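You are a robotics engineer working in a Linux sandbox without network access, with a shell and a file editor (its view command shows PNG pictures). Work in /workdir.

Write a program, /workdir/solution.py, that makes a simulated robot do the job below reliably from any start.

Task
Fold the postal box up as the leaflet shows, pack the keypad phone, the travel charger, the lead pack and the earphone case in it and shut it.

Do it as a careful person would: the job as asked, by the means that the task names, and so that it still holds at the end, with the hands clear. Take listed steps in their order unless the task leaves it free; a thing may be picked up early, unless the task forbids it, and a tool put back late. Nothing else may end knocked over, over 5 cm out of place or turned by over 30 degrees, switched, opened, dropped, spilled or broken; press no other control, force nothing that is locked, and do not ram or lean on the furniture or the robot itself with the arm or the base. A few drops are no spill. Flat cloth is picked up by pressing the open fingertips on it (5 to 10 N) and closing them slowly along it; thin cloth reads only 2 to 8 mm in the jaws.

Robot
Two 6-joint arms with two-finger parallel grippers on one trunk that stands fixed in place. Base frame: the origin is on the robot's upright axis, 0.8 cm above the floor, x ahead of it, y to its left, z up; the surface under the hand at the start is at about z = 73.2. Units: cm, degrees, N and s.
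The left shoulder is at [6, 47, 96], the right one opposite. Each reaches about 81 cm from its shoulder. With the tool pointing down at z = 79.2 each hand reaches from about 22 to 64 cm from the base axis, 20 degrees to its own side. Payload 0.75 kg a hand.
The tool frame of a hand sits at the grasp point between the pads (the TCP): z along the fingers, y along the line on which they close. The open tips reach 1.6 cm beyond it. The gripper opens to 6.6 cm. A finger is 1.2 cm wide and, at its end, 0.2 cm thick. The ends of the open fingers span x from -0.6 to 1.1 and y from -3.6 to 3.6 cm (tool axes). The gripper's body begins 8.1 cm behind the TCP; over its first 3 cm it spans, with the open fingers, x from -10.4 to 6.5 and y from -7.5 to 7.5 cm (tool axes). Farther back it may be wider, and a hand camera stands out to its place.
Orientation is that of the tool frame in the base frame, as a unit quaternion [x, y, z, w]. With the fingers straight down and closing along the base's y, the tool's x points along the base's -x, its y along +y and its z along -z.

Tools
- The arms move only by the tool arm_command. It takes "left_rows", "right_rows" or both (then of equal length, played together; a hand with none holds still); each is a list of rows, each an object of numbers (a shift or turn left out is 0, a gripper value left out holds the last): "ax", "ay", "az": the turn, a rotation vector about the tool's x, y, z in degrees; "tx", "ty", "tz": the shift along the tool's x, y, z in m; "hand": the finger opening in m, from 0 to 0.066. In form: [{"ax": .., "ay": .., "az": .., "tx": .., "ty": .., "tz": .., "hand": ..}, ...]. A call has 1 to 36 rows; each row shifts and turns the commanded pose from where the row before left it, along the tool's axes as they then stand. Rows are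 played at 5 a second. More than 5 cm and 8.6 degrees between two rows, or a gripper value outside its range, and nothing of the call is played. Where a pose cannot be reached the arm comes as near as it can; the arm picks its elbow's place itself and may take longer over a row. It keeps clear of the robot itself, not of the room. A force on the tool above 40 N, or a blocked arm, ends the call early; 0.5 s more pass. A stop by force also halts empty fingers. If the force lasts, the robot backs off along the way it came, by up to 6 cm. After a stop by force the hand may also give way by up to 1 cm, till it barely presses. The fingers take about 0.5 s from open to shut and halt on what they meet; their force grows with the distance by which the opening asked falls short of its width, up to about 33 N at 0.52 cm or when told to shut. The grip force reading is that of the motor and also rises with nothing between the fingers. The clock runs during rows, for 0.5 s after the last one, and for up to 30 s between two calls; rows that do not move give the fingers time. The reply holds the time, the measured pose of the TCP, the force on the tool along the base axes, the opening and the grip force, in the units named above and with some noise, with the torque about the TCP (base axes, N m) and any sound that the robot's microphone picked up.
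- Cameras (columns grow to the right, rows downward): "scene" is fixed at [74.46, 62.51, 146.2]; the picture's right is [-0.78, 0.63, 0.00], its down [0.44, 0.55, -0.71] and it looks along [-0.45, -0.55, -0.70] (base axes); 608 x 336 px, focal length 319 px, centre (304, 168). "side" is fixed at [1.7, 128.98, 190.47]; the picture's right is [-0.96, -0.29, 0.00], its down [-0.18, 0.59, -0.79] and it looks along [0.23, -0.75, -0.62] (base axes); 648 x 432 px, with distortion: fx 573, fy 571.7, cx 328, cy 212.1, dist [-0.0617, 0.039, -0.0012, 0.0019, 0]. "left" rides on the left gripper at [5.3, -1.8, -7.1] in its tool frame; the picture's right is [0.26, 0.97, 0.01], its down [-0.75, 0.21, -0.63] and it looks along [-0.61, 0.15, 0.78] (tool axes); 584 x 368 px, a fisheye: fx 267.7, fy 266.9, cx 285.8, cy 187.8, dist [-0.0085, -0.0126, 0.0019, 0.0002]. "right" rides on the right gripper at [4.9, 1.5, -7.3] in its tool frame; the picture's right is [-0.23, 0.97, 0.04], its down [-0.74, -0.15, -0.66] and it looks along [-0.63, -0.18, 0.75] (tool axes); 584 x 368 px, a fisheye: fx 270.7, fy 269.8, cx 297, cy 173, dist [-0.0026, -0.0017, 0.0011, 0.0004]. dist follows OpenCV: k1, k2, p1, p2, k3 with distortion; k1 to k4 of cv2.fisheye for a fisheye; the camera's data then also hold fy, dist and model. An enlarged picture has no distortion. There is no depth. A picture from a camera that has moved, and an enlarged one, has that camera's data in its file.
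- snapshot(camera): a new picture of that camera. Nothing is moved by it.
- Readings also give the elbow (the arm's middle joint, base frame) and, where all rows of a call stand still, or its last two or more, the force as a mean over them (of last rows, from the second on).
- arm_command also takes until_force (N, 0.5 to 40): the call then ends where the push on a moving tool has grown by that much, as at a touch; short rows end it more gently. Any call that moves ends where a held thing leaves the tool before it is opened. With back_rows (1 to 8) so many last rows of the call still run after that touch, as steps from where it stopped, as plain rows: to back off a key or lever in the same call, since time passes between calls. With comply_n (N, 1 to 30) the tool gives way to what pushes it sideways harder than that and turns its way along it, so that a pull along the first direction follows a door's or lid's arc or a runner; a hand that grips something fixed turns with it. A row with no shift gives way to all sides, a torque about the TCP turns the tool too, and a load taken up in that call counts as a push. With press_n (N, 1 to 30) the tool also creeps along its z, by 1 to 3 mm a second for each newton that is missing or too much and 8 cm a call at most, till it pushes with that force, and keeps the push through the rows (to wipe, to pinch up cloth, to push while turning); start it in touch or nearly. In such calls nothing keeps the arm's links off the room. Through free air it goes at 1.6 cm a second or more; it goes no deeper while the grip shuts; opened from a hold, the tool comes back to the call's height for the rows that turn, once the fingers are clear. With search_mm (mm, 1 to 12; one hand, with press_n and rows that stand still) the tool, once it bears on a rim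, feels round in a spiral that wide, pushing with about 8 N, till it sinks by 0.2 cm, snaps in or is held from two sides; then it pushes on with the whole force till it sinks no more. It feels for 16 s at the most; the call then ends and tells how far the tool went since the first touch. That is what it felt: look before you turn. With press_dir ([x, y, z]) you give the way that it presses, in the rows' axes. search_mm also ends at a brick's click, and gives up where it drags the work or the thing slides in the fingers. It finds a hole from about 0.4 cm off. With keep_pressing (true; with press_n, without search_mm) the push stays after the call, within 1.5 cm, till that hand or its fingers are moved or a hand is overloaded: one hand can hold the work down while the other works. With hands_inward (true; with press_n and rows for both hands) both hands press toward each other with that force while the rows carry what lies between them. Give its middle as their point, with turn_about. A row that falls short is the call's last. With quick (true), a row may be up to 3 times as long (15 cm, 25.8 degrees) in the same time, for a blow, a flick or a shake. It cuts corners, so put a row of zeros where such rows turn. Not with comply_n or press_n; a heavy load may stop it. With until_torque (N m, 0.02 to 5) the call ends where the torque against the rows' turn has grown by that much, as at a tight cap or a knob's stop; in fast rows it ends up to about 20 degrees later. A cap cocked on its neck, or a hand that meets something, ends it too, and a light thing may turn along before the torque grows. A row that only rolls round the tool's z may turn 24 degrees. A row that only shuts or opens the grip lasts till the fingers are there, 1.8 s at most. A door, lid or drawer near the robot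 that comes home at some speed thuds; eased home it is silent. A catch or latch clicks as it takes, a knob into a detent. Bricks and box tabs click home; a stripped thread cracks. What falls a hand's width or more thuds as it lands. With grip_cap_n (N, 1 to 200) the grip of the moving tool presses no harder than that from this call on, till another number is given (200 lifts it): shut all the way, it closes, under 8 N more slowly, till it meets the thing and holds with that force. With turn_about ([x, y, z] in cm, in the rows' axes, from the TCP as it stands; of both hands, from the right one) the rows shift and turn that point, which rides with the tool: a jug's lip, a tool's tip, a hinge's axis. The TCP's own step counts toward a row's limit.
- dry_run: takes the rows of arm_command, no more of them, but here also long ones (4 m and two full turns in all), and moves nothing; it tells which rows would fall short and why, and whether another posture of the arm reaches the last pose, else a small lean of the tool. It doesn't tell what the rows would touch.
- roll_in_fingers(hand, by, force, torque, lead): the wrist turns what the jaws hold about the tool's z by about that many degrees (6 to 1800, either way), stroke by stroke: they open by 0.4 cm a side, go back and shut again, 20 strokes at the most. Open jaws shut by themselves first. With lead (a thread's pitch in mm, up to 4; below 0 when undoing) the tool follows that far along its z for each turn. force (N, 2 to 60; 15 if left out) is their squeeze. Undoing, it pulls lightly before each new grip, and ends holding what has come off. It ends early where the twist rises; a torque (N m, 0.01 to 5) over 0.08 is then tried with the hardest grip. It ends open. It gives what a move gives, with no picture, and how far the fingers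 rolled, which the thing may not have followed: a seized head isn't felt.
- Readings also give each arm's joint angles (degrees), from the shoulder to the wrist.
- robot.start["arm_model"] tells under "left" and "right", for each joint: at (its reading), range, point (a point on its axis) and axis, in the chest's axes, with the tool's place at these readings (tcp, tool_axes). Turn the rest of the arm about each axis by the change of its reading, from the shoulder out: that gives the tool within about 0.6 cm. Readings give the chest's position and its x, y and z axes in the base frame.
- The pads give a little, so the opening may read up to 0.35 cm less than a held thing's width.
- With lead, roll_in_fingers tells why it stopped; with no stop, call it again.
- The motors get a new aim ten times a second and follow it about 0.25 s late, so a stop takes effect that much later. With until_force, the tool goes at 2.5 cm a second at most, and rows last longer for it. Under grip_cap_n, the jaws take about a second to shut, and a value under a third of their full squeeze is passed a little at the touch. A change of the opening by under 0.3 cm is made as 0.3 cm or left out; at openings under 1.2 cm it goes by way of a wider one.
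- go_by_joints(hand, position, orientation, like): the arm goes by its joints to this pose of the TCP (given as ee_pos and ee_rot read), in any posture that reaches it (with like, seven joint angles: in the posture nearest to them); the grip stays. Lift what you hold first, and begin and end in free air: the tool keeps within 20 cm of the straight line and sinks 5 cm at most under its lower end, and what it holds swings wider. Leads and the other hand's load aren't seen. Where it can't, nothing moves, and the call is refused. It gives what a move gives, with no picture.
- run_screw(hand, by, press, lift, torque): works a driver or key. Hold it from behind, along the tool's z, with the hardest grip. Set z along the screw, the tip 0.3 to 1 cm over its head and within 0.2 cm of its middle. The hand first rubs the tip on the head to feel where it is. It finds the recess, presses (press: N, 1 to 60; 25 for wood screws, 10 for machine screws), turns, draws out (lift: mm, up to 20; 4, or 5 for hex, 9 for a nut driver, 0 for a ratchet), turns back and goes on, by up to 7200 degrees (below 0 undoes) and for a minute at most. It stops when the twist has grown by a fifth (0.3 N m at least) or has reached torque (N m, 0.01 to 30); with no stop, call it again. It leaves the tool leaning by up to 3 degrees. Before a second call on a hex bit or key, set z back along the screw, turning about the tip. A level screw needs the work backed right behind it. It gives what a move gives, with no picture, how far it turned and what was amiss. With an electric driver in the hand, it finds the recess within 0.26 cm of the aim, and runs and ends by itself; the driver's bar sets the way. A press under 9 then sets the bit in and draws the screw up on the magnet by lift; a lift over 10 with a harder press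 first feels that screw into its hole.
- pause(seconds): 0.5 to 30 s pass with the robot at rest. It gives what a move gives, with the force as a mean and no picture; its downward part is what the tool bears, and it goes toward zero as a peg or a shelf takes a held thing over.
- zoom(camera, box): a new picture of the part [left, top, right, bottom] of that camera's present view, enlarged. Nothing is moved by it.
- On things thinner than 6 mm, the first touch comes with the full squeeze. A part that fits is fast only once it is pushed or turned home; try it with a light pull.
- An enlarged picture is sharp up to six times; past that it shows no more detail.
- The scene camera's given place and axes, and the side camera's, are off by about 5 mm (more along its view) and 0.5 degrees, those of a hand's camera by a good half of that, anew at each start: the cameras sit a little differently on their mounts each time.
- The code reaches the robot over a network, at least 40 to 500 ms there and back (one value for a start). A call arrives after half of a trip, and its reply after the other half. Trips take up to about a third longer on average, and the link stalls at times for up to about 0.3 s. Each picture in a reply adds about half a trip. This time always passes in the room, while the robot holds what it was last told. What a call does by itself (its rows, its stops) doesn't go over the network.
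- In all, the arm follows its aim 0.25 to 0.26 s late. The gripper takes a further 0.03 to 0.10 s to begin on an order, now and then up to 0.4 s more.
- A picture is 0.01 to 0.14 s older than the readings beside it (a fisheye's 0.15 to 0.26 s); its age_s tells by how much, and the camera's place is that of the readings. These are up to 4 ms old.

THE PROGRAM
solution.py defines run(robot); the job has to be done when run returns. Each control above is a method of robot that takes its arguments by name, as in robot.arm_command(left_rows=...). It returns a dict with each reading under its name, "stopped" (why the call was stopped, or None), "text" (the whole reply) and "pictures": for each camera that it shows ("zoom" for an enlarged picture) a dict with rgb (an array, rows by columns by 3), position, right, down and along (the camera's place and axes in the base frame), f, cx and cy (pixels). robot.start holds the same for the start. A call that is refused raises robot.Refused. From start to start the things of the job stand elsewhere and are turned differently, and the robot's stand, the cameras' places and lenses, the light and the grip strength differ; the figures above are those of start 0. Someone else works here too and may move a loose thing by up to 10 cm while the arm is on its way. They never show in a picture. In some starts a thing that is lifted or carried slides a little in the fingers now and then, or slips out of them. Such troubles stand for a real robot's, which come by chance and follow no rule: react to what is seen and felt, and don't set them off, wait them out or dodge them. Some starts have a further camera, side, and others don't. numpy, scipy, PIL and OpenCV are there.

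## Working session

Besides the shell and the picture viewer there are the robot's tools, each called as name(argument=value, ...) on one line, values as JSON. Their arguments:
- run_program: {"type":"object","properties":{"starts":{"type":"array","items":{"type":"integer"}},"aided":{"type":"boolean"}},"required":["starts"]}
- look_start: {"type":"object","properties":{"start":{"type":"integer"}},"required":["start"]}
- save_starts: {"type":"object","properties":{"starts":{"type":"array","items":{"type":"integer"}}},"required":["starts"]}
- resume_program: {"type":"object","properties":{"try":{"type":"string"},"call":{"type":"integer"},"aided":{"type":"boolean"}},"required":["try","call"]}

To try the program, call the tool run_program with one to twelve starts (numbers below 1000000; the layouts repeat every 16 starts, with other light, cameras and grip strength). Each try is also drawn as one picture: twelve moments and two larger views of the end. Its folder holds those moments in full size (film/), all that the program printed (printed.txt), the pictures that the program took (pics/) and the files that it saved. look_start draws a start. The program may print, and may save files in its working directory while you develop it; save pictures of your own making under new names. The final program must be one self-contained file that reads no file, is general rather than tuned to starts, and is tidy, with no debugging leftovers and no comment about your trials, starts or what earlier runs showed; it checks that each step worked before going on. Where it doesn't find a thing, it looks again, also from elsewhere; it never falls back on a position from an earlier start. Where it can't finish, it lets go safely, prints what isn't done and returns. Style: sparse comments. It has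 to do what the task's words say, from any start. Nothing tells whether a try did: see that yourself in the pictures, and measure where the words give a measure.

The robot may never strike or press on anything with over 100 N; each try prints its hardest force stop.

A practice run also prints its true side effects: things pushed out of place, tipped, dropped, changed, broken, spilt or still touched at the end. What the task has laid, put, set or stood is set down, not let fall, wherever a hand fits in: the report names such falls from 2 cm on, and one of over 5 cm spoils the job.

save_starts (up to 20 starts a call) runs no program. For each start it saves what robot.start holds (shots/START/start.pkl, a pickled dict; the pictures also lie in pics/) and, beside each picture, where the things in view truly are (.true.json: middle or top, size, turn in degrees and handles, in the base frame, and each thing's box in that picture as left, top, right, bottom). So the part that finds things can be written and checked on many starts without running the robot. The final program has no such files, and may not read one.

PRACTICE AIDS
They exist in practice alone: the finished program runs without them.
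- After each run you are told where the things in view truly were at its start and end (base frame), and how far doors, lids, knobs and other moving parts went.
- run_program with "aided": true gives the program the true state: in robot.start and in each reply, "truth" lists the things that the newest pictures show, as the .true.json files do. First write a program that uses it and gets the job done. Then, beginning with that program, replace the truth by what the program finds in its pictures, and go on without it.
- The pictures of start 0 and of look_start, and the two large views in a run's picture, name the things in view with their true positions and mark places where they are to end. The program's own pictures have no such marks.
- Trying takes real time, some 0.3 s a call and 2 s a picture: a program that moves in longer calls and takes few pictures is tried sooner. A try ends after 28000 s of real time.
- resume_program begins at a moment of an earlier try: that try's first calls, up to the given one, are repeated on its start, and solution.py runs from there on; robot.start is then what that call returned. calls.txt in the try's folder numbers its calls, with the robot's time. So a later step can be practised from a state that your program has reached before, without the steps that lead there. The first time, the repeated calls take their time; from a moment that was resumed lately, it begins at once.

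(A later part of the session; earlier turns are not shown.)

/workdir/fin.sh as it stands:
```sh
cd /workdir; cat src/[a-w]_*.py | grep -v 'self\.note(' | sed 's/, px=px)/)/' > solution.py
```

run_program(starts=[3203,3204,3205,3207,3208,3210,3212,3214], aided=true)

```text
start 3203: the program ran to its end; ended at 1648 s after 1046 calls; force stops 0; side effects: none; picture: runs/111_start3203/film.png
truly, at the start (base frame, cm): postal box middle [38.6, 10.2, 75.1], turned -179.0 degrees; keypad phone middle [59.2, 43.2, 75.8], turned -23.0 degrees; postal box inside top [38.6, 10.0, 75.2], turned -179.0 degrees; travel charger middle [59.5, -24.5, 76.0], turned -156.0 degrees; lead pack middle [44.8, 36.4, 75.9], turned 133.0 degrees; earphone case middle [61.3, -39.0, 75.9], turned 76.0 degrees; postal box inner wall middle [38.4, 26.9, 75.1], turned to -0.0 degrees (shut 90.0, open 0.0); postal box wall top middle [38.5, 24.1, 75.1], turned to -0.0 degrees (shut 90.0, open 0.0); postal box left front ear middle [52.1, 21.6, 75.1], turned to -0.0 degrees (shut 90.0, open 0.0); postal box front wall middle [38.5, 21.3, 75.1], turned to -0.0 degrees (shut 90.0, open 0.0); postal box left side middle [52.2, 10.4, 75.1], turned to 0.0 degrees (shut 90.0, open 0.0); postal box right lid wing middle [26.3, -12.0, 75.1], turned to 0.0 degrees (shut 90.0, open 0.0); postal box right back ear middle [25.2, -1.0, 75.1], turned to 0.0 degrees (shut 90.0, open 0.0); postal box right front ear middle [24.9, 21.3, 75.1], turned to -0.0 degrees (shut 90.0, open 0.0); postal box lid middle [38.9, -11.5, 75.1], turned to 0.0 degrees (shut 90.0, open 0.0); postal box back wall middle [38.8, -0.9, 75.1], turned to -0.0 degrees (shut 90.0, open 0.0)
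truly, at the end (base frame, cm): postal box middle [40.4, 4.5, 75.1], turned -164.0 degrees; keypad phone middle [44.4, 1.1, 76.1], turned -74.0 degrees; postal box inside top [40.5, 4.3, 75.2], turned -164.0 degrees; travel charger middle [34.8, 6.0, 76.3], turned 106.0 degrees; lead pack middle [43.9, 8.5, 76.2], turned -74.0 degrees; earphone case middle [35.7, -0.9, 76.2], turned -164.0 degrees; postal box wall top middle [38.2, 12.5, 80.0], turned to 81.0 degrees (shut 90.0, open 0.0); postal box front wall middle [38.1, 12.8, 77.5], turned to 89.5 degrees (shut 90.0, open 0.0); postal box inner wall middle [38.3, 12.1, 77.7], turned to 98.0 degrees (shut 90.0, open 0.0); postal box lid flap middle [38.4, 11.7, 77.3], turned to 85.8 degrees (shut 90.0, open 0.0); postal box right back ear middle [34.6, -5.8, 77.5], turned to 90.3 degrees (shut 90.0, open 0.0); postal box lid middle [40.6, 3.8, 79.7], turned to 94.1 degrees (shut 90.0, open 0.0); postal box left side middle [51.2, 7.5, 77.5], turned to 89.7 degrees (shut 90.0, open 0.0); postal box right side middle [29.7, 1.4, 77.5], turned to 89.5 degrees (shut 90.0, open 0.0); postal box left lid wing middle [50.8, 7.0, 77.8], turned to 90.1 degrees (shut 90.0, open 0.0); postal box right lid wing middle [30.2, 1.2, 77.8], turned to 89.2 degrees (shut 90.0, open 0.0)
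truly, parts that move: postal box inner wall turns from 90 (shut) to 0 (open) degrees: -0 at the start, -0 to 110.8 on the way, 98 at the end; postal box wall top turns from 90 (shut) to 0 (open) degrees: -0 at the start, -0.1 to 97.9 on the way, 81 at the end; postal box left front ear turns from 90 (shut) to 0 (open) degrees: -0 at the start, -78.9 to 166.5 on the way, 89.6 at the end; postal box front wall turns from 90 (shut) to 0 (open) degrees: -0 at the start, -0 to 90.6 on the way, 89.5 at the end; postal box left side turns from 90 (shut) to 0 (open) degrees: 0 at the start, 0 to 161.6 on the way, 89.7 at the end; postal box right lid wing turns from 90 (shut) to 0 (open) degrees: 0 at the start, 0 to 167.1 on the way, 89.2 at the end; postal box right back ear turns from 90 (shut) to 0 (open) degrees: 0 at the start, -78.2 to 170.2 on the way, 90.3 at the end; postal box right front ear turns from 90 (shut) to 0 (open) degrees: -0 at the start, -78.3 to 169.3 on the way, 89.6 at the end

start 3204: the program ran to its end; ended at 2234 s after 1148 calls; force stops 0; side effects: none; picture: runs/111_start3204/film.png
truly, at the start (base frame, cm): postal box middle [31.4, -5.3, 74.6], turned 155.0 degrees; keypad phone middle [34.4, 35.5, 75.2], turned 55.0 degrees; postal box inside top [31.3, -5.4, 74.7], turned 155.0 degrees; travel charger middle [45.7, -45.8, 75.5], turned 134.0 degrees; lead pack middle [48.8, -36.0, 75.5], turned 154.0 degrees; earphone case middle [48.8, 23.0, 75.5], turned -8.0 degrees; postal box left lid wing middle [33.5, -30.6, 74.6], turned to 0.0 degrees (shut 90.0, open 0.0); postal box left back ear middle [39.0, -21.0, 74.6], turned to 0.0 degrees (shut 90.0, open 0.0); postal box wall top middle [37.2, 7.4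, 74.6], turned to -0.0 degrees (shut 90.0, open 0.0); postal box front wall middle [36.1, 4.8, 74.6], turned to -0.0 degrees (shut 90.0, open 0.0); postal box inner wall middle [38.4, 9.8, 74.6], turned to -0.0 degrees (shut 90.0, open 0.0); postal box right front ear middle [23.8, 10.7, 74.6], turned to -0.0 degrees (shut 90.0, open 0.0); postal box left side middle [43.7, -11.0, 74.6], turned to 0.0 degrees (shut 90.0, open 0.0); postal box lid middle [22.2, -25.0, 74.6], turned to -0.0 degrees (shut 90.0, open 0.0); postal box back wall middle [26.7, -15.3, 74.6], turned to -0.0 degrees (shut 90.0, open 0.0); postal box right side middle [19.0, 0.5, 74.6], turned to 0.0 degrees (shut 90.0, open 0.0)
truly, at the end (base frame, cm): postal box middle [32.0, 2.0, 74.6], turned 173.0 degrees; keypad phone middle [35.5, -2.9, 75.5], turned 82.0 degrees; postal box inside top [32.0, 1.9, 74.7], turned 173.0 degrees; travel charger middle [28.4, 5.9, 75.8], turned -97.0 degrees; lead pack middle [36.8, 4.2, 75.8], turned 82.0 degrees; earphone case middle [25.9, -0.9, 75.8], turned 173.0 degrees; postal box wall top middle [33.1, 10.3, 79.5], turned to 80.4 degrees (shut 90.0, open 0.0); postal box front wall middle [33.1, 10.6, 77.0], turned to 89.5 degrees (shut 90.0, open 0.0); postal box inner wall middle [33.0, 9.9, 77.2], turned to 98.6 degrees (shut 90.0, open 0.0); postal box lid flap middle [33.0, 9.5, 76.8], turned to 85.0 degrees (shut 90.0, open 0.0); postal box back wall middle [30.9, -6.7, 77.0], turned to 87.6 degrees (shut 90.0, open 0.0); postal box left back ear middle [39.3, -7.3, 77.0], turned to 89.5 degrees (shut 90.0, open 0.0); postal box right back ear middle [22.6, -5.2, 77.0], turned to 89.4 degrees (shut 90.0, open 0.0); postal box lid middle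 [31.9, 1.3, 79.1], turned to 94.7 degrees (shut 90.0, open 0.0); postal box right side middle [21.0, 3.4, 77.0], turned to 90.1 degrees (shut 90.0, open 0.0); postal box right lid wing middle [21.3, 2.9, 77.2], turned to 89.0 degrees (shut 90.0, open 0.0)
truly, parts that move: postal box left lid wing turns from 90 (shut) to 0 (open) degrees: 0 at the start, 0 to 169.1 on the way, 92.1 at the end; postal box left back ear turns from 90 (shut) to 0 (open) degrees: 0 at the start, -78.9 to 169.9 on the way, 89.5 at the end; postal box wall top turns from 90 (shut) to 0 (open) degrees: -0 at the start, -0.3 to 98.4 on the way, 80.4 at the end; postal box front wall turns from 90 (shut) to 0 (open) degrees: -0 at the start, -0 to 91 on the way, 89.5 at the end; postal box inner wall turns from 90 (shut) to 0 (open) degrees: -0 at the start, -0.6 to 112 on the way, 98.6 at the end; postal box right front ear turns from 90 (shut) to 0 (open) degrees: -0 at the start, -63.1 to 171.3 on the way, 89.6 at the end; postal box left side turns from 90 (shut) to 0 (open) degrees: 0 at the start, 0 to 161.6 on the way, 90.2 at the end; postal box lid turns from 90 (shut) to 0 (open) degrees: -0 at the start, -0.5 to 94.7 on the way, 94.7 at the end

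start 3205: the program ran to its end; ended at 2082 s after 1130 calls; force stops 0; side effects: none; picture: runs/111_start3205/film.png
truly, at the start (base frame, cm): postal box middle [49.4, -2.6, 74.7], turned 180.0 degrees; keypad phone middle [35.5, 27.1, 75.3], turned 24.0 degrees; postal box inside top [49.4, -2.7, 74.8], turned 180.0 degrees; travel charger middle [37.9, -43.6, 75.6], turned -73.0 degrees; lead pack middle [49.2, 28.9, 75.6], turned 150.0 degrees; earphone case middle [64.8, -39.0, 75.6], turned -144.0 degrees; postal box right front ear middle [35.9, 8.8, 74.7], turned to -0.0 degrees (shut 90.0, open 0.0); postal box right side middle [35.8, -2.4, 74.7], turned to 0.0 degrees (shut 90.0, open 0.0); postal box wall top middle [49.6, 11.4, 74.7], turned to -0.0 degrees (shut 90.0, open 0.0); postal box inner wall middle [49.6, 14.1, 74.7], turned to -0.0 degrees (shut 90.0, open 0.0); postal box front wall middle [49.5, 8.6, 74.7], turned to -0.0 degrees (shut 90.0, open 0.0); postal box right back ear middle [35.8, -13.5, 74.7], turned to 0.0 degrees (shut 90.0, open 0.0); postal box right lid wing middle [36.7, -24.5, 74.7], turned to 0.0 degrees (shut 90.0, open 0.0); postal box back wall middle [49.4, -13.7, 74.7], turned to -0.0 degrees (shut 90.0, open 0.0); postal box lid middle [49.3, -24.3, 74.7], turned to 0.0 degrees (shut 90.0, open 0.0); postal box left front ear middle [63.1, 8.6, 74.7], turned to -0.0 degrees (shut 90.0, open 0.0)
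truly, at the end (base frame, cm): postal box middle [40.5, 1.9, 74.7], turned -174.0 degrees; keypad phone middle [44.6, -2.0, 75.6], turned 96.0 degrees; travel charger middle [33.7, 4.5, 75.9], turned 96.0 degrees; lead pack middle [44.0, 4.9, 75.9], turned -84.0 degrees; earphone case middle [34.8, -2.3, 75.9], turned 6.0 degrees; postal box wall top middle [39.5, 10.2, 79.6], turned to 79.6 degrees (shut 90.0, open 0.0); postal box front wall middle [39.5, 10.5, 77.1], turned to 89.5 degrees (shut 90.0, open 0.0); postal box inner wall middle [39.6, 9.8, 77.3], turned to 99.4 degrees (shut 90.0, open 0.0); postal box lid flap middle [39.6, 9.4, 76.9], turned to 85.6 degrees (shut 90.0, open 0.0); postal box right back ear middle [33.0, -7.3, 77.1], turned to 90.1 degrees (shut 90.0, open 0.0); postal box back wall middle [41.4, -6.8, 77.1], turned to 88.1 degrees (shut 90.0, open 0.0); postal box lid middle [40.5, 1.2, 79.2], turned to 94.3 degrees (shut 90.0, open 0.0); postal box right side middle [29.4, 0.7, 77.1], turned to 89.6 degrees (shut 90.0, open 0.0); postal box left back ear middle [49.7, -5.5, 77.1], turned to 89.5 degrees (shut 90.0, open 0.0); postal box right lid wing middle [29.9, 0.3, 77.3], turned to 91.0 degrees (shut 90.0, open 0.0); postal box left side middle [51.5, 3.1, 77.1], turned to 90.3 degrees (shut 90.0, open 0.0)
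truly, parts that move: postal box right front ear turns from 90 (shut) to 0 (open) degrees: -0 at the start, -78.7 to 171.8 on the way, 89.6 at the end; postal box right side turns from 90 (shut) to 0 (open) degrees: 0 at the start, 0 to 161.1 on the way, 89.6 at the end; postal box wall top turns from 90 (shut) to 0 (open) degrees: -0 at the start, -0.3 to 98.2 on the way, 79.6 at the end; postal box inner wall turns from 90 (shut) to 0 (open) degrees: -0 at the start, -0.2 to 111.1 on the way, 99.4 at the end; postal box front wall turns from 90 (shut) to 0 (open) degrees: -0 at the start, -0 to 91 on the way, 89.5 at the end; postal box right back ear turns from 90 (shut) to 0 (open) degrees: 0 at the start, -78.6 to 171.7 on the way, 90.1 at the end; postal box right lid wing turns from 90 (shut) to 0 (open) degrees: 0 at the start, 0 to 172 on the way, 91 at the end; postal box back wall turns from 90 (shut) to 0 (open) degrees: -0 at the start, -0.8 to 90.6 on the way, 88.1 at the end

start 3207: the program ran to its end; ended at 1921 s after 1133 calls; force stops 0; side effects: none; picture: runs/111_start3207/film.png
truly, at the start (base frame, cm): postal box middle [40.8, -4.4, 74.8], turned 177.0 degrees; keypad phone middle [38.4, 22.9, 75.4], turned -122.0 degrees; postal box inside top [40.8, -4.5, 74.9], turned 177.0 degrees; travel charger middle [61.0, 7.6, 75.7], turned 135.0 degrees; lead pack middle [32.9, -45.4, 75.6], turned -12.0 degrees; earphone case middle [49.0, -43.4, 75.6], turned 149.0 degrees; postal box lid flap middle [39.0, -36.2, 74.8], turned to 0.0 degrees (shut 90.0, open 0.0); postal box lid middle [39.5, -26.0, 74.8], turned to 0.0 degrees (shut 90.0, open 0.0); postal box left lid wing middle [52.1, -27.1, 74.8], turned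 to 0.0 degrees (shut 90.0, open 0.0); postal box right lid wing middle [26.9, -25.6, 74.8], turned to 0.0 degrees (shut 90.0, open 0.0); postal box back wall middle [40.1, -15.5, 74.8], turned to -0.0 degrees (shut 90.0, open 0.0); postal box left back ear middle [53.7, -16.2, 74.8], turned to 0.0 degrees (shut 90.0, open 0.0); postal box right front ear middle [27.9, 7.7, 74.8], turned to -0.0 degrees (shut 90.0, open 0.0); postal box right side middle [27.2, -3.6, 74.8], turned to 0.0 degrees (shut 90.0, open 0.0); postal box right back ear middle [26.6, -14.6, 74.8], turned to 0.0 degrees (shut 90.0, open 0.0); postal box front wall middle [41.4, 6.8, 74.8], turned to -0.0 degrees (shut 90.0, open 0.0)
truly, at the end (base frame, cm): postal box middle [47.5, -8.5, 74.8], turned 154.0 degrees; keypad phone middle [49.0, -14.2, 75.7], turned 63.0 degrees; postal box inside top [47.4, -8.6, 74.9], turned 154.0 degrees; travel charger middle [44.1, -3.2, 76.0], turned 64.0 degrees; lead pack middle [52.0, -7.7, 75.9], turned 64.0 degrees; earphone case middle [40.7, -9.1, 75.9], turned -25.0 degrees; postal box back wall middle [43.5, -16.3, 77.2], turned to 87.6 degrees (shut 90.0, open 0.0); postal box lid middle [47.1, -9.1, 79.3], turned to 94.7 degrees (shut 90.0, open 0.0); postal box right lid wing middle [37.7, -4.1, 77.4], turned to 90.9 degrees (shut 90.0, open 0.0); postal box right side middle [37.5, -3.5, 77.2], turned to 89.6 degrees (shut 90.0, open 0.0); postal box left lid wing middle [56.7, -13.6, 77.4], turned to 94.2 degrees (shut 90.0, open 0.0); postal box left side middle [57.4, -13.4, 77.2], turned to 91.0 degrees (shut 90.0, open 0.0); postal box right front ear middle [43.8, 2.7, 77.2], turned to 89.6 degrees (shut 90.0, open 0.0); postal box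 wall top middle [51.2, -1.0, 79.7], turned to 79.0 degrees (shut 90.0, open 0.0); postal box lid flap middle [50.8, -1.8, 77.0], turned to 85.0 degrees (shut 90.0, open 0.0); postal box inner wall middle [51.0, -1.3, 77.4], turned to 100.0 degrees (shut 90.0, open 0.0)
truly, parts that move: postal box lid flap turns from 90 (shut) to 0 (open) degrees: 0 at the start, 0 to 127.4 on the way, 85 at the end; postal box lid turns from 90 (shut) to 0 (open) degrees: 0 at the start, -1.1 to 94.7 on the way, 94.7 at the end; postal box left lid wing turns from 90 (shut) to 0 (open) degrees: 0 at the start, 0 to 169 on the way, 94.2 at the end; postal box right lid wing turns from 90 (shut) to 0 (open) degrees: 0 at the start, 0 to 167 on the way, 90.9 at the end; postal box back wall turns from 90 (shut) to 0 (open) degrees: -0 at the start, -0.1 to 90.6 on the way, 87.6 at the end; postal box left back ear turns from 90 (shut) to 0 (open) degrees: 0 at the start, -78.9 to 169.8 on the way, 89.5 at the end; postal box right front ear turns from 90 (shut) to 0 (open) degrees: -0 at the start, -77.7 to 170.7 on the way, 89.6 at the end; postal box right side turns from 90 (shut) to 0 (open) degrees: 0 at the start, 0 to 160.7 on the way, 89.6 at the end

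start 3208: the program ran to its end; ended at 2379 s after 1252 calls; force stops 0; side effects: none; picture: runs/111_start3208/film.png
truly, at the start (base frame, cm): postal box middle [45.3, -1.3, 74.0], turned 169.0 degrees; keypad phone middle [45.4, 33.3, 74.7], turned -114.0 degrees; postal box inside top [45.3, -1.5, 74.1], turned 169.0 degrees; travel charger middle [44.2, -48.2, 75.0], turned 9.0 degrees; lead pack middle [31.8, -44.2, 74.9], turned -13.0 degrees; earphone case middle [62.4, 26.5, 74.9], turned 24.0 degrees; postal box lid middle [41.2, -22.6, 74.0], turned to 0.0 degrees (shut 90.0, open 0.0); postal box right lid wing middle [28.7, -20.5, 74.0], turned to 0.0 degrees (shut 90.0, open 0.0); postal box back wall middle [43.2, -12.2, 74.0], turned to -0.0 degrees (shut 90.0, open 0.0); postal box right back ear middle [29.9, -9.6, 74.0], turned to 0.0 degrees (shut 90.0, open 0.0); postal box lid flap middle [39.2, -32.6, 74.0], turned to 0.0 degrees (shut 90.0, open 0.0); postal box left lid wing middle [53.5, -25.4, 74.0], turned to 0.0 degrees (shut 90.0, open 0.0); postal box left back ear middle [56.6, -14.8, 74.0], turned to 0.0 degrees (shut 90.0, open 0.0); postal box right side middle [31.9, 1.3, 74.0], turned to 0.0 degrees (shut 90.0, open 0.0); postal box right front ear middle [34.1, 12.3, 74.0], turned to -0.0 degrees (shut 90.0, open 0.0); postal box left side middle [58.7, -3.9, 74.0], turned to 0.0 degrees (shut 90.0, open 0.0)
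truly, at the end (base frame, cm): postal box middle [46.0, -1.7, 74.0], turned 159.0 degrees; keypad phone middle [47.4, -7.4, 75.0], turned -116.0 degrees; travel charger middle [42.3, 3.0, 75.3], turned 67.0 degrees; lead pack middle [51.4, -1.5, 75.2], turned -114.0 degrees; earphone case middle [39.1, -3.0, 75.2], turned -21.0 degrees; postal box back wall middle [42.9, -9.9, 76.4], turned to 87.6 degrees (shut 90.0, open 0.0); postal box right back ear middle [35.2, -6.5, 76.4], turned to 89.7 degrees (shut 90.0, open 0.0); postal box left back ear middle [50.8, -12.5, 76.4], turned to 89.5 degrees (shut 90.0, open 0.0); postal box wall top middle [49.1, 6.1, 78.9], turned to 80.2 degrees (shut 90.0, open 0.0); postal box right side middle [35.6, 2.3, 76.4], turned to 89.6 degrees (shut 90.0, open 0.0); postal box front wall middle [49.2, 6.4, 76.4], turned to 89.5 degrees (shut 90.0, open 0.0); postal box right lid wing middle [35.9, 1.7, 76.6], turned to 91.5 degrees (shut 90.0, open 0.0); postal box inner wall middle [48.9, 5.7, 76.6], turned to 98.9 degrees (shut 90.0, open 0.0); postal box lid flap middle [48.8, 5.3, 76.2], turned to 85.0 degrees (shut 90.0, open 0.0); postal box lid middle [45.8, -2.4, 78.5], turned to 94.7 degrees (shut 90.0, open 0.0); postal box left lid wing middle [55.7, -6.0, 76.6], turned to 95.5 degrees (shut 90.0, open 0.0)
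truly, parts that move: postal box lid turns from 90 (shut) to 0 (open) degrees: 0 at the start, -0.4 to 94.7 on the way, 94.7 at the end; postal box right lid wing turns from 90 (shut) to 0 (open) degrees: 0 at the start, 0 to 170.8 on the way, 91.5 at the end; postal box back wall turns from 90 (shut) to 0 (open) degrees: -0 at the start, -0.7 to 90.6 on the way, 87.6 at the end; postal box right back ear turns from 90 (shut) to 0 (open) degrees: 0 at the start, -78.8 to 169.3 on the way, 89.7 at the end; postal box lid flap turns from 90 (shut) to 0 (open) degrees: 0 at the start, 0 to 122 on the way, 85 at the end; postal box left lid wing turns from 90 (shut) to 0 (open) degrees: 0 at the start, 0 to 172 on the way, 95.5 at the end; postal box left back ear turns from 90 (shut) to 0 (open) degrees: 0 at the start, -78.9 to 170.5 on the way, 89.5 at the end; postal box right side turns from 90 (shut) to 0 (open) degrees: 0 at the start, 0 to 161.2 on the way, 89.6 at the end

start 3210: the program ran to its end; ended at 1922 s after 1118 calls; force stops 0; side effects: none; picture: runs/111_start3210/film.png
truly, at the start (base frame, cm): postal box middle [41.3, 9.3, 73.8], turned -175.0 degrees; keypad phone middle [30.0, 34.4, 74.4], turned 60.0 degrees; postal box inside top [41.3, 9.1, 73.9], turned -175.0 degrees; travel charger middle [53.8, -35.7, 74.7], turned 140.0 degrees; lead pack middle [40.4, -37.0, 74.7], turned 15.0 degrees; earphone case middle [43.9, 41.1, 74.7], turned -177.0 degrees; postal box right lid wing middle [30.5, -13.7, 73.8], turned to 0.0 degrees (shut 90.0, open 0.0); postal box lid middle [43.0, -12.4, 73.8], turned to 0.0 degrees (shut 90.0, open 0.0); postal box right back ear middle [28.6, -2.9, 73.8], turned to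 0.0 degrees (shut 90.0, open 0.0); postal box inner wall middle [39.9, 25.9, 73.8], turned to -0.0 degrees (shut 90.0, open 0.0); postal box wall top middle [40.1, 23.1, 73.8], turned to -0.0 degrees (shut 90.0, open 0.0); postal box front wall middle [40.4, 20.4, 73.8], turned to -0.0 degrees (shut 90.0, open 0.0); postal box back wall middle [42.2, -1.8, 73.8], turned to -0.0 degrees (shut 90.0, open 0.0); postal box lid flap middle [43.9, -22.5, 73.8], turned to 0.0 degrees (shut 90.0, open 0.0); postal box left front ear middle [53.9, 21.6, 73.8], turned to -0.0 degrees (shut 90.0, open 0.0); postal box right front ear middle [26.8, 19.4, 73.8], turned to -0.0 degrees (shut 90.0, open 0.0)
truly, at the end (base frame, cm): postal box middle [41.9, -1.2, 73.8], turned 160.0 degrees; keypad phone middle [44.1, -7.3, 74.7], turned -113.0 degrees; postal box inside top [41.9, -1.4, 73.9], turned 160.0 degrees; travel charger middle [37.5, 3.8, 75.0], turned 68.0 degrees; lead pack middle [46.9, -1.2, 75.0], turned 66.0 degrees; earphone case middle [35.1, -2.7, 75.0], turned -19.0 degrees; postal box right front ear middle [37.0, 9.4, 76.3], turned to 89.6 degrees (shut 90.0, open 0.0); postal box back wall middle [39.0, -9.5, 76.2], turned to 87.5 degrees (shut 90.0, open 0.0); postal box right back ear middle [31.2, -6.2, 76.2], turned to 89.4 degrees (shut 90.0, open 0.0); postal box wall top middle [44.7, 6.7, 78.7], turned to 81.1 degrees (shut 90.0, open 0.0); postal box front wall middle [44.8, 7.0, 76.2], turned to 89.5 degrees (shut 90.0, open 0.0); postal box inner wall middle [44.6, 6.3, 76.4], turned to 98.0 degrees (shut 90.0, open 0.0); postal box lid flap middle [44.5, 5.9, 76.3], turned to 86.1 degrees (shut 90.0, open 0.0); postal box right side middle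 [31.4, 2.6, 76.2], turned to 89.6 degrees (shut 90.0, open 0.0); postal box right lid wing middle [31.7, 2.0, 76.6], turned to 91.5 degrees (shut 90.0, open 0.0); postal box lid middle [41.7, -1.9, 78.5], turned to 93.6 degrees (shut 90.0, open 0.0)
truly, parts that move: postal box right lid wing turns from 90 (shut) to 0 (open) degrees: 0 at the start, 0 to 169.1 on the way, 91.5 at the end; postal box lid turns from 90 (shut) to 0 (open) degrees: 0 at the start, -0.4 to 93.6 on the way, 93.6 at the end; postal box right back ear turns from 90 (shut) to 0 (open) degrees: 0 at the start, -78.9 to 168.9 on the way, 89.4 at the end; postal box inner wall turns from 90 (shut) to 0 (open) degrees: -0 at the start, -1.2 to 106.2 on the way, 98 at the end; postal box wall top turns from 90 (shut) to 0 (open) degrees: -0 at the start, -1.6 to 98.5 on the way, 81.1 at the end; postal box front wall turns from 90 (shut) to 0 (open) degrees: -0 at the start, -0 to 90.8 on the way, 89.5 at the end; postal box back wall turns from 90 (shut) to 0 (open) degrees: -0 at the start, -0.4 to 90.6 on the way, 87.5 at the end; postal box lid flap turns from 90 (shut) to 0 (open) degrees: 0 at the start, 0 to 125.6 on the way, 86.1 at the end

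start 3212: the program ran to its end; ended at 2060 s after 1064 calls; force stops 0; side effects: none; picture: runs/111_start3212/film.png
truly, at the start (base frame, cm): postal box middle [42.2, -2.1, 73.6], turned -176.0 degrees; keypad phone middle [43.6, 25.2, 74.2], turned 86.0 degrees; postal box inside top [42.2, -2.2, 73.7], turned -176.0 degrees; travel charger middle [47.7, -45.6, 74.5], turned 55.0 degrees; lead pack middle [63.3, 21.8, 74.5], turned -115.0 degrees; earphone case middle [59.1, -34.2, 74.4], turned -70.0 degrees; postal box inner wall middle [41.2, 14.6, 73.6], turned to -0.0 degrees (shut 90.0, open 0.0); postal box wall top middle [41.3, 11.8, 73.6], turned to -0.0 degrees (shut 90.0, open 0.0); postal box front wall middle [41.5, 9.1, 73.6], turned to -0.0 degrees (shut 90.0, open 0.0); postal box right lid wing middle [31.0, -24.8, 73.6], turned to 0.0 degrees (shut 90.0, open 0.0); postal box lid middle [43.5, -23.7, 73.6], turned to 0.0 degrees (shut 90.0, open 0.0); postal box right front ear middle [27.9, 8.3, 73.6], turned to -0.0 degrees (shut 90.0, open 0.0); postal box right back ear middle [29.3, -13.9, 73.6], turned to 0.0 degrees (shut 90.0, open 0.0); postal box back wall middle [42.9, -13.2, 73.6], turned to -0.0 degrees (shut 90.0, open 0.0); postal box left front ear middle [55.1, 10.0, 73.6], turned to -0.0 degrees (shut 90.0, open 0.0); postal box lid flap middle [44.2, -33.9, 73.6], turned to 0.0 degrees (shut 90.0, open 0.0)
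truly, at the end (base frame, cm): postal box middle [46.8, -3.1, 73.6], turned 176.0 degrees; keypad phone middle [50.3, -7.1, 74.5], turned -92.0 degrees; postal box inside top [46.8, -3.2, 73.7], turned 176.0 degrees; travel charger middle [41.6, 0.5, 74.8], turned 86.0 degrees; lead pack middle [51.5, -0.3, 74.8], turned -93.0 degrees; earphone case middle [40.5, -6.5, 74.7], turned -3.0 degrees; postal box right back ear middle [37.8, -10.7, 76.0], turned to 90.3 degrees (shut 90.0, open 0.0); postal box back wall middle [46.2, -11.8, 76.0], turned to 88.1 degrees (shut 90.0, open 0.0); postal box left back ear middle [54.5, -12.0, 75.9], turned to 89.5 degrees (shut 90.0, open 0.0); postal box wall top middle [47.4, 5.3, 78.5], turned to 80.0 degrees (shut 90.0, open 0.0); postal box right lid wing middle [36.1, -2.7, 76.2], turned to 90.6 degrees (shut 90.0, open 0.0); postal box right side middle [35.7, -2.3, 76.0], turned to 89.6 degrees (shut 90.0, open 0.0); postal box front wall middle [47.4, 5.6, 76.0], turned to 89.5 degrees (shut 90.0, open 0.0); postal box lid middle [46.8, -3.7, 78.1], turned to 94.3 degrees (shut 90.0, open 0.0); postal box inner wall middle [47.4, 4.9, 76.2], turned to 99.0 degrees (shut 90.0, open 0.0); postal box lid flap middle [47.4, 4.5, 75.8], turned to 85.6 degrees (shut 90.0, open 0.0)
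truly, parts that move: postal box inner wall turns from 90 (shut) to 0 (open) degrees: -0 at the start, -1.4 to 111.3 on the way, 99 at the end; postal box wall top turns from 90 (shut) to 0 (open) degrees: -0 at the start, -1 to 98.5 on the way, 80 at the end; postal box front wall turns from 90 (shut) to 0 (open) degrees: -0 at the start, -0 to 91 on the way, 89.5 at the end; postal box right lid wing turns from 90 (shut) to 0 (open) degrees: 0 at the start, 0 to 169 on the way, 90.6 at the end; postal box lid turns from 90 (shut) to 0 (open) degrees: 0 at the start, -0.5 to 94.3 on the way, 94.3 at the end; postal box right front ear turns from 90 (shut) to 0 (open) degrees: -0 at the start, -78.1 to 169.5 on the way, 89.6 at the end; postal box right back ear turns from 90 (shut) to 0 (open) degrees: 0 at the start, -78.1 to 171.6 on the way, 90.3 at the end; postal box back wall turns from 90 (shut) to 0 (open) degrees: -0 at the start, -0.3 to 90.5 on the way, 88.1 at the end

start 3214: the program ran to its end; ended at 2046 s after 1114 calls; force stops 1, the hardest at 40 N; side effects: none; picture: runs/111_start3214/film.png
truly, at the start (base frame, cm): postal box middle [47.6, 4.5, 73.5], turned 165.0 degrees; keypad phone middle [43.6, 33.7, 74.2], turned 157.0 degrees; postal box inside top [47.6, 4.3, 73.6], turned 165.0 degrees; travel charger middle [32.0, -36.0, 74.5], turned -7.0 degrees; lead pack middle [55.1, 33.1, 74.3], turned 44.0 degrees; earphone case middle [56.2, -37.5, 74.5], turned 32.0 degrees; postal box lid middle [41.9, -16.5, 73.5], turned to 0.0 degrees (shut 90.0, open 0.0); postal box lid flap middle [39.2, -26.3, 73.5], turned to 0.0 degrees (shut 90.0, open 0.0); postal box right lid wing middle [29.7, -13.5,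 73.5], turned to 0.0 degrees (shut 90.0, open 0.0); postal box back wall middle [44.7, -6.3, 73.5], turned to -0.0 degrees (shut 90.0, open 0.0); postal box right side middle [34.5, 8.1, 73.5], turned to 0.0 degrees (shut 90.0, open 0.0); postal box right front ear middle [37.5, 18.9, 73.5], turned to -0.0 degrees (shut 90.0, open 0.0); postal box right back ear middle [31.6, -2.6, 73.5], turned to 0.0 degrees (shut 90.0, open 0.0); postal box left lid wing middle [54.0, -20.1, 73.5], turned to 0.0 degrees (shut 90.0, open 0.0); postal box left back ear middle [57.8, -9.8, 73.5], turned to 0.0 degrees (shut 90.0, open 0.0); postal box front wall middle [50.6, 15.2, 73.5], turned to -0.0 degrees (shut 90.0, open 0.0)
truly, at the end (base frame, cm): postal box middle [43.1, 1.7, 73.5], turned -170.0 degrees; keypad phone middle [47.3, -1.8, 74.5], turned 100.0 degrees; postal box inside top [43.1, 1.6, 73.6], turned -170.0 degrees; travel charger middle [37.4, 4.1, 74.8], turned -79.0 degrees; lead pack middle [46.9, 5.3, 74.6], turned -79.0 degrees; earphone case middle [38.0, -2.5, 74.8], turned 11.0 degrees; postal box wall top middle [41.6, 10.0, 78.5], turned to 80.5 degrees (shut 90.0, open 0.0); postal box front wall middle [41.6, 10.3, 76.0], turned to 89.5 degrees (shut 90.0, open 0.0); postal box right back ear middle [36.3, -8.0, 76.0], turned to 89.9 degrees (shut 90.0, open 0.0); postal box inner wall middle [41.7, 9.6, 76.1], turned to 98.6 degrees (shut 90.0, open 0.0); postal box lid flap middle [41.8, 9.1, 75.9], turned to 85.9 degrees (shut 90.0, open 0.0); postal box back wall middle [44.7, -6.9, 76.0], turned to 87.8 degrees (shut 90.0, open 0.0); postal box right lid wing middle [32.7, -0.6, 76.2], turned to 91.6 degrees (shut 90.0, open 0.0); postal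 box right side middle [32.1, -0.3, 76.0], turned to 89.5 degrees (shut 90.0, open 0.0); postal box lid middle [43.2, 1.1, 78.2], turned to 93.9 degrees (shut 90.0, open 0.0); postal box left back ear middle [52.9, -4.9, 76.0], turned to 89.5 degrees (shut 90.0, open 0.0)
truly, parts that move: postal box lid turns from 90 (shut) to 0 (open) degrees: 0 at the start, -0.4 to 93.9 on the way, 93.9 at the end; postal box lid flap turns from 90 (shut) to 0 (open) degrees: 0 at the start, 0 to 123 on the way, 85.9 at the end; postal box right lid wing turns from 90 (shut) to 0 (open) degrees: 0 at the start, 0 to 168.6 on the way, 91.6 at the end; postal box back wall turns from 90 (shut) to 0 (open) degrees: -0 at the start, -0.3 to 91.5 on the way, 87.8 at the end; postal box right side turns from 90 (shut) to 0 (open) degrees: 0 at the start, 0 to 161.4 on the way, 89.5 at the end; postal box right front ear turns from 90 (shut) to 0 (open) degrees: -0 at the start, -78.9 to 172 on the way, 89.6 at the end; postal box right back ear turns from 90 (shut) to 0 (open) degrees: 0 at the start, -78.9 to 172 on the way, 89.9 at the end; postal box left lid wing turns from 90 (shut) to 0 (open) degrees: 0 at the start, 0 to 171.8 on the way, 95.2 at the end
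```

```bash
cd /workdir && bash fin.sh; for d in runs/111_*; do echo == $d; grep -B7 'trying again' $d/dev.txt | cut -c1-190; grep -h 'TEXT\|ZERO\|not done' $d/dev.txt | cut -c1-150; sed -n '/DONE fold_lid_edges/,$p' $d/dev.txt | grep 'UNSURE\|Shut'; done
```

```text
== runs/111_start3203
  ZERO ('prism', 103, 'find_clutter')
CK 983 Shut back 152 t=1528
== runs/111_start3204
  ZERO ('prism', 103, 'find_clutter')
CK 1085 Shut back 152 t=2102
== runs/111_start3205
  ZERO ('prism', 103, 'find_clutter')
CK 1066 Shut back 152 t=1949
== runs/111_start3207
CK 1068 Shut back 152 t=1798
== runs/111_start3208
    . 756 wing+ 38/0  e [-2.7 -2.7  1.5] w 6.56 m0.0  box [-0.1 -0.1  0. ] 0 0 
    . 757   e [-0.1  0.1  0.4] w 6.56 m0.0  box [-0.1 -0.1  0. ] 0 0 
  look 761 [55.2  8.8] 142.0 d0.11 ag0.87  wing+=-2/0
    . 764   e [-0.5 -1.2 -0. ] w 6.6 m0.0  box [ 0.  -0.1  0. ] 0 0 
    . 765 wing+ 38/0  e [-2.2 -1.9  1.5] w 6.56 m0.0  box [ 0.  -0.1  0. ] 0 0 
    . 766   e [-0.1  0.1  0.5] w 6.56 m0.0  box [ 0.  -0.1  0. ] 0 0 
  look 770 [55.2  8.8] 142.0 d0.10 ag0.88  wing+=-2/0
trying again: the wing+ does not come up
--
    . 827 wing+ 38/0  e [-1.9 -1.5  1.5] w 6.56 m0.0  box [ 0.  -0.2  0. ] 0 0 
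    . 828   e [0.  0.1 0.4] w 6.56 m0.0  box [ 0.  -0.2  0. ] 0 0 
  look 832 [54.6  9.4] 141.0 d0.16 ag0.88  wing+=-1/0 inner=95/99!
    . 835   e [-0.7 -1.3 -0. ] w 6.6 m0.0  box [-0.3 -0.2  0. ] 0 0 
    . 836 wing+ 38/0  e [-2.1 -1.8  1.5] w 6.56 m0.0  box [-0.2 -0.2  0. ] 0 0 
    . 837   e [0.  0.  0.4] w 6.56 m0.0  box [-0.2 -0.2  0. ] 0 0 
  look 841 [54.9  9.3] 141.0 d0.13 ag0.87  wing+=-1/0 inner=95/99!
trying again: the wing+ does not come up
CK 1160 Shut back 152 t=2189
== runs/111_start3210
  ZERO ('prism', 103, 'find_clutter')
CK 1028 Shut back 152 t=1750
== runs/111_start3212
  ZERO ('prism', 103, 'find_clutter')
CK 1000 Shut back 152 t=1918
== runs/111_start3214
    . 121 side+ 38/0  e [-3.  -2.5  1. ] w 6.59 m0.0  box [-1.2  0.2 -0. ] -4 0 
    . 122   e [-0.1 -0.   0.3] w 6.59 m0.0  box [-1.2  0.1 -0. ] -4 0 
  look 126 [50.2  4.1] 158.0 d0.04 ag0.94  side+=0/0 front ear+=1/0 back ear+=-0/0
    . 130   e [-0.2 -0.6 -0.1] w 6.59 m0.0  box [-0.1  0.1 -0. ] 0 0 
    . 131 side+ 38/0  e [-2.3 -2.1  1. ] w 6.59 m0.0  box [-0.2  0.  -0. ] 0 0 
    . 132   e [-0.1  0.1  0.3] w 6.59 m0.0  box [-0.2  0.  -0. ] 0 0 
  look 136 [50.3  4.1] 158.0 d0.02 ag0.93  side+=-0/0 front ear+=1/0 back ear+=-0/0
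trying again: the side+ does not come up
--
    . 808 back 21/nan lid -1/2  e [ 0.2  0.3 -0.2] w 6.59 m0.0  box [-0. -0.  0.] 0 0 
    . 809 back 40/nan lid -1/8  e [ 0.2  0.2 -0.5] w 6.59 m0.8  box [-0. -0.  0.] 0 0 
    . 810 back 60/50 lid -1/11  e [ 0.2  0.1 -0.1] w 6.59 m2.1  box [-0. -0.  0.] 0 0 
    . 811 back 79/70 lid -1/11  e [ 0.5 -0.  -0.3] w 6.59 m2.5  box [-0. -0.  0.] 0 0 
    . 812 back 90/90 lid 6/6  e [ 0.7  0.  -0.4] w 6.62 m2.9  box [-0. -0.  0.] 0 0 
    . 813 back 90/92 lid 16/9  e [0.7 0.5 0.1] w 6.66 m3.0  box [-0.1 -0.4  0. ] 0 0 
    . 814 back 90/92 lid 16/9  e [0.7 0.5 0.1] w 6.66 m5.6  box [-0.1 -0.5  0. ] 0 0 
trying again: stopped in row 1 (right hand): the force on the tool passed its limit at 40 N (the readings are from after the stop); the commanded pose is now the measured one
  look 1046 [43.7  0.6] -169.0 d0.16 ag0.89 UNSURE back=50/39! lid=-14/-0!
CK 1049 Shut back 152 t=1910
```

```bash
cd /workdir && sed -n '/Sweep wing+ 172/,/Sweep flap/p' runs/111_start3208/dev.txt | cut -c1-170 | head -70; sed -n '/Sweep side+ 171/,/Sweep side- /p' runs/111_start3214/dev.txt | cut -c1-170 | head -40; ls *.py /tmp/*.py | tr '\n' ' '
```

```text
CK 705 Sweep wing+ 172 t=1392
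 plan along=3.1 pitch=0.4 lean=-28.4 last_lean=-18.8 spin=180.0 hx=-5.8 hy=19.9 hturn=-134.1 hlean=6.5 hpitch=8.5 fault=0.2 score=0.6 left
  look 719 [55.3  8.7] 143.0 d0.09 ag0.91  inner=95/99!
    . 724   e [-0.3 -0.7 -0.1] w 6.6 m0.0  box [-0.  -0.1  0. ] -1 0 
    . 725 wing+ 38/0  e [-2.3 -2.3  1.2] w 6.56 m0.0  box [ 0.1 -0.1  0. ] -1 0 
    . 726   e [ 0.1 -0.1  0.2] w 6.56 m0.0  box [ 0.1 -0.1  0. ] -1 0 
  look 730 [55.2  8.8] 143.0 d0.11 ag0.89  wing+=-2/0
    . 735   e [-0.3 -0.8 -0.1] w 6.6 m0.0  box [ 0.  -0.1  0. ] -1 0 
    . 736 wing+ 38/0  e [-2.5 -2.4  1.4] w 6.56 m0.0  box [ 0.  -0.1  0. ] -1 0 
    . 737   e [-0.   0.2  0.4] w 6.56 m0.0  box [ 0.  -0.1  0. ] -1 0 
  look 741 [55.2  8.8] 143.0 d0.11 ag0.89  wing+=-2/0
    . 746   e [-0.3 -0.9 -0.1] w 6.6 m0.0  box [-0.  -0.1  0. ] 0 0 
    . 747 wing+ 38/0  e [-1.9 -1.6  1.5] w 6.56 m0.0  box [ 0.1 -0.1  0. ] 0 0 
    . 748   e [-0.1  0.1  0.4] w 6.56 m0.0  box [ 0.1 -0.1  0. ] 0 0 
  look 752 [55.1  8.9] 143.0 d0.13 ag0.88  wing+=-2/0
    . 755   e [-0.6 -1.2 -0.1] w 6.6 m0.0  box [-0.1 -0.1  0. ] 0 0 
    . 756 wing+ 38/0  e [-2.7 -2.7  1.5] w 6.56 m0.0  box [-0.1 -0.1  0. ] 0 0 
    . 757   e [-0.1  0.1  0.4] w 6.56 m0.0  box [-0.1 -0.1  0. ] 0 0 
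  look 761 [55.2  8.8] 142.0 d0.11 ag0.87  wing+=-2/0
    . 764   e [-0.5 -1.2 -0. ] w 6.6 m0.0  box [ 0.  -0.1  0. ] 0 0 
    . 765 wing+ 38/0  e [-2.2 -1.9  1.5] w 6.56 m0.0  box [ 0.  -0.1  0. ] 0 0 
    . 766   e [-0.1  0.1  0.5] w 6.56 m0.0  box [ 0.  -0.1  0. ] 0 0 
  look 770 [55.2  8.8] 142.0 d0.10 ag0.88  wing+=-2/0
trying again: the wing+ does not come up
  look 777 [55.2  8.9] 142.0 d0.08 ag0.90  wing+=-1/0
CK 777 Sweep wing+ 174 t=1510
 plan along=3.2 pitch=-6.0 lean=-34.1 last_lean=-16.2 spin=180.0 hx=-3.3 hy=21.8 hturn=-270.0 hlean=-25.4 hpitch=1.6 fault=0.4 score=0.9 left
  look 791 [55.2  8.8] 142.0 d0.10 ag0.92  inner=95/99!
    . 796   e [-0.2 -0.3 -0. ] w 6.6 m0.0  box [-0.1 -0.1  0. ] 0 0 
    . 797 wing+ 38/0  e [-1.8 -1.9  0.8] w 6.56 m0.0  box [-0.1 -0.1  0. ] 0 0 
    . 798   e [0.  0.1 0.1] w 6.56 m0.0  box [-0.1 -0.1  0. ] 0 0 
  look 802 [55.3  8.8] 142.0 d0.09 ag0.88  wing+=-1/0 inner=95/99!
    . 807   e [-2.3 -2.   1.6] w 6.56 m0.0  box [ 0.5 -0.2  0. ] -1 0 
    . 808 wing+ 38/0  e [-2.5 -2.3  1.5] w 6.56 m0.0  box [ 0.9 -0.1  0. ] -1 0 
    . 809   e [-0.  -0.1  0.4] w 6.56 m0.0  box [ 0.9 -0.1  0. ] -1 0 
  look 813 [54.6  9.4] 141.0 d0.08 ag0.88  wing+=-1/0 inner=95/99!
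    . 817   e [-1.7 -1.3  1.2] w 6.56 m0.0  box [-0.  -0.1  0. ] 0 0 
    . 818 wing+ 38/0  e [-1.9 -1.5  1.5] w 6.56 m0.0  box [ 0.1 -0.1  0. ] 0 0 
    . 819   e [0.  0.1 0.4] w 6.56 m0.0  box [ 0.1 -0.1  0. ] 0 0 
  look 823 [54.6  9.4] 141.0 d0.16 ag0.88  wing+=-1/0 inner=95/99!
    . 826   e [-0.7 -1.4 -0. ] w 6.6 m0.0  box [-0.  -0.1  0. ] 0 0 
    . 827 wing+ 38/0  e [-1.9 -1.5  1.5] w 6.56 m0.0  box [ 0.  -0.2  0. ] 0 0 
    . 828   e [0.  0.1 0.4] w 6.56 m0.0  box [ 0.  -0.2  0. ] 0 0 
  look 832 [54.6  9.4] 141.0 d0.16 ag0.88  wing+=-1/0 inner=95/99!
    . 835   e [-0.7 -1.3 -0. ] w 6.6 m0.0  box [-0.3 -0.2  0. ] 0 0 
    . 836 wing+ 38/0  e [-2.1 -1.8  1.5] w 6.56 m0.0  box [-0.2 -0.2  0. ] 0 0 
    . 837   e [0.  0.  0.4] w 6.56 m0.0  box [-0.2 -0.2  0. ] 0 0 
  look 841 [54.9  9.3] 141.0 d0.13 ag0.87  wing+=-1/0 inner=95/99!
trying again: the wing+ does not come up
  look 848 [55.3  8.9] 141.0 d0.11 ag0.92  wing+=0/0 rim=84/80!
CK 848 Sweep wing+ 176 t=1630
 plan along=3.2 pitch=-4.7 lean=-31.5 last_lean=-20.5 spin=180.0 hx=-2.0 hy=21.3 hturn=129.6 hlean=-5.3 hpitch=28.7 fault=0.5 score=0.7 left
  look 862 [55.3  8.9] 141.0 d0.11 ag0.91  inner=95/99!
    . 867   e [-0.2 -0.2 -0.1] w 6.6 m0.0  box [-0.1 -0.1  0. ] 0 0 
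    . 868 wing+ 38/3  e [-1.8 -1.9  0.8] w 6.56 m0.0  box [-0.1 -0.1  0. ] 0 0 
    . 869   e [ 0.1 -0.   0. ] w 6.56 m0.0  box [0. 0. 0.] 0 0 
  look 873 [55.2  8.8] 141.0 d0.14 ag0.88  wing+=1/3 inner=95/99!
    . 877   e [-1.1 -1.4  0.1] w 6.6 m0.0  box [-0.4 -0.   0. ] -1 0 
    . 878 wing+ 38/26  e [-2.2 -1.9  1.1] w 6.56 m0.0  box [-0.4 -0.   0. ] -1 0 
    . 879   e [-0.2  0.1  0.4] w 6.56 m0.0  box [-0.4 -0.   0. ] -1 0 
  look 883 [55.6  8.4] 141.0 d0.09 ag0.89  wing+=22/23 inner=95/99!
    . 888 wing+ 32/30  e [ 0.2 -0.  -0.1] w 6.58 m0.0  box [ 0.1 -0.1  0. ] 0 0 
    . 889 wing+ 52/49  e [ 0.2  0.  -0.1] w 6.6 m0.5  box [ 0.1 -0.1  0. ] 0 0 
    . 890 wing+ 72/66  e [ 0.3  0.1 -0. ] w 6.6 m1.0  box [ 0.1 -0.1  0. ] 0 0 
    . 891 wing+ 91/94  e [-0.2  0.1  0.3] w 6.6 m1.5  box [ 0.1 -0.1  0. ] 0 0 
    . 892 wing+ 111/113  e [-0.4  0.   0.5] w 4.7 m1.0  box [ 0.1 -0.1  0. ] 0 0 
    . 893 wing+ 131/128  e [-0.4  0.   0.6] w 3.04 m0.4  box [ 0.1 -0.1  0. ] 0 0 
    . 894 wing+ 151/145  e [-0.3 -0.   0.4] w 3.0 m0.6  box [ 0.1 -0.1  0. ] 0 0 
    . 895 wing+ 171/164  e [-0.1 -0.1  0.2] w 2.98 m1.0  box [ 0.1 -0.1  0. ] 0 0 
    . 896 wing+ 176/171  e [-0.1 -0.1  0.1] w 2.96 m1.7  box [ 0.1 -0.1  0. ] 0 0 
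CK 70 Sweep side+ 171 t=148
 plan along=-0.0 pitch=7.5 lean=-27.6 last_lean=-12.2 spin=180.0 hx=-1.5 hy=2.4 hturn=130.9 hlean=20.0 hpitch=31.9 fault=0.3 score=0.5 left
  look 84 [48.3  5.2] 165.0 d0.11 ag0.96  
    . 89   e [-0.3 -0.6 -0.1] w 6.59 m0.0  box [-0.2  0.1 -0. ] -1 0 
    . 90 side+ 38/0  e [-2.6 -2.3  0.3] w 6.59 m0.0  box [-0.3  0.2 -0. ] -1 0 
    . 91   e [-0.  -0.   0.1] w 6.59 m0.0  box [-0.3  0.2 -0. ] -1 0 
  look 95 [48.5  4.9] 164.0 d0.09 ag0.95  side+=0/0 front ear+=1/0 back ear+=-1/0
    . 98   e [-0.5 -0.7 -0. ] w 6.59 m0.0  box [-0.4  0.1 -0. ] -2 0 
    . 99 side+ 38/-0  e [-2.9 -2.5  0.8] w 6.59 m0.0  box [-0.5  0.1 -0. ] -2 0 
    . 100   e [ 0.1 -0.1  0.1] w 6.59 m0.0  box [-0.5  0.1 -0. ] -2 0 
  look 104 [49.   4.7] 162.0 d0.03 ag0.95  side+=0/0 front ear+=1/0 back ear+=-0/0
    . 109   e [-0.2 -0.6 -0. ] w 6.59 m0.0  box [-0.1 -0.  -0. ] 0 0 
    . 110 side+ 38/-0  e [-2.2 -2.1  0.1] w 6.59 m0.0  box [-0.2  0.  -0. ] -1 0 
    . 111   e [-0.1 -0.1  0.1] w 6.59 m0.0  box [-0.2  0.  -0. ] -1 0 
  look 115 [49.1  4.6] 161.0 d0.10 ag0.94  side+=-0/0 front ear+=1/0 back ear+=-0/0
    . 120   e [-1.3 -1.7  0. ] w 6.59 m0.0  box [-1.2  0.2 -0. ] -4 0 
    . 121 side+ 38/0  e [-3.  -2.5  1. ] w 6.59 m0.0  box [-1.2  0.2 -0. ] -4 0 
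    . 122   e [-0.1 -0.   0.3] w 6.59 m0.0  box [-1.2  0.1 -0. ] -4 0 
  look 126 [50.2  4.1] 158.0 d0.04 ag0.94  side+=0/0 front ear+=1/0 back ear+=-0/0
    . 130   e [-0.2 -0.6 -0.1] w 6.59 m0.0  box [-0.1  0.1 -0. ] 0 0 
    . 131 side+ 38/0  e [-2.3 -2.1  1. ] w 6.59 m0.0  box [-0.2  0.  -0. ] 0 0 
    . 132   e [-0.1  0.1  0.3] w 6.59 m0.0  box [-0.2  0.  -0. ] 0 0 
  look 136 [50.3  4.1] 158.0 d0.02 ag0.93  side+=-0/0 front ear+=1/0 back ear+=-0/0
trying again: the side+ does not come up
  look 143 [50.2  4.3] 158.0 d0.06 ag0.95  side+=0/0 front ear+=1/0 back ear+=-1/0
CK 143 Sweep side+ 173 t=280
 plan along=1.6 pitch=35.0 lean=-33.9 last_lean=-13.2 spin=0.0 hx=1.4 hy=2.3 hturn=112.0 hlean=9.6 hpitch=25.9 fault=0.4 score=0.7 left
  look 157 [50.2  4.1] 158.0 d0.05 ag0.93  
    . 162   e [-0.1 -0.4 -0.1] w 6.59 m0.0  box [-0.  0. -0.] 0 0 
    . 163 side+ 38/5  e [-1.6 -1.7  0.6] w 6.59 m0.0  box [-0.1  0.1 -0. ] -1 0 
    . 164   e [0.2 0.2 0.1] w 6.59 m0.0  box [-0.1  0.1 -0. ] -1 0 
  look 168 [50.2  3.9] 157.0 d0.05 ag0.92  side+=5/5 front ear+=0/0 back ear+=-0/0
    . 173   e [-1.  -1.3 -0.2] w 6.59 m0.0  box [-0.7  0.2 -0. ] -2 0 
    . 174 side+ 38/49  e [-1.9 -2.4  0.1] w 6.59 m0.0  box [-1.   0.3 -0. ] -2 0 
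    . 175   e [-0.2  0.   0.2] w 6.59 m0.0  box [-1.   0.3 -0. ] -2 0 
  look 179 [51.   3.3] 156.0 d0.05 ag0.92  side+=22/22 front ear+=3/0 back ear+=-1/0
    . 184 side+ 32/26  e [ 0.4  0.1 -0.4] w 6.59 m0.0  box [ 0.1  0.  -0. ] 0 0 
    . 185 side+ 51/48  e [ 0.3  0.1 -0.2] w 6.59 m1.3  box [ 0.1  0.  -0. ] 0 0 
    . 186 side+ 71/71  e [0. 0. 0.] w 6.59 m2.0  box [-0. -0. -0.] 0 0 
    . 187 side+ 90/95  e [-0.3  0.   0.3] w 6.59 m2.0  box [-0. -0. -0.] 0 0 
/tmp/a.py /tmp/cal.py /tmp/cal2.py /tmp/cal3.py /tmp/cal4.py /tmp/cal5.py /tmp/calv.py /tmp/col.py /tmp/d.py /tmp/d2.py /tmp/e.py /tmp/e1.py /tmp/e10.py /tmp/e11.py /tmp/e12.py /tmp/e13.py /tmp/e2.py /tmp/e3.py /tmp/e4.py /tmp/e5.py /tmp/e6.py /tmp/e7.py /tmp/e8.py /tmp/e9.py /tmp/hd.py /tmp/hd2.py /tmp/helpers.py /tmp/kp.py /tmp/l1.py /tmp/l2.py /tmp/lib1.py /tmp/lift.py /tmp/ls.py /tmp/m.py /tmp/mix.py /tmp/ns.py /tmp/ortho.py /tmp/q.py /tmp/r.py /tmp/rp.py /tmp/sol_keep.py /tmp/sp.py /tmp/t.py /tmp/t1.py /tmp/t2.py /tmp/t3.py /tmp/t4.py /tmp/v.py clut.py cq.py dump.py ed.py endcheck.py ev.py fake.py fsum.py geo.py lg.py lib.py lifts.py map.py mont.py pic.py replay.py solution.py stops.py why.py 
```

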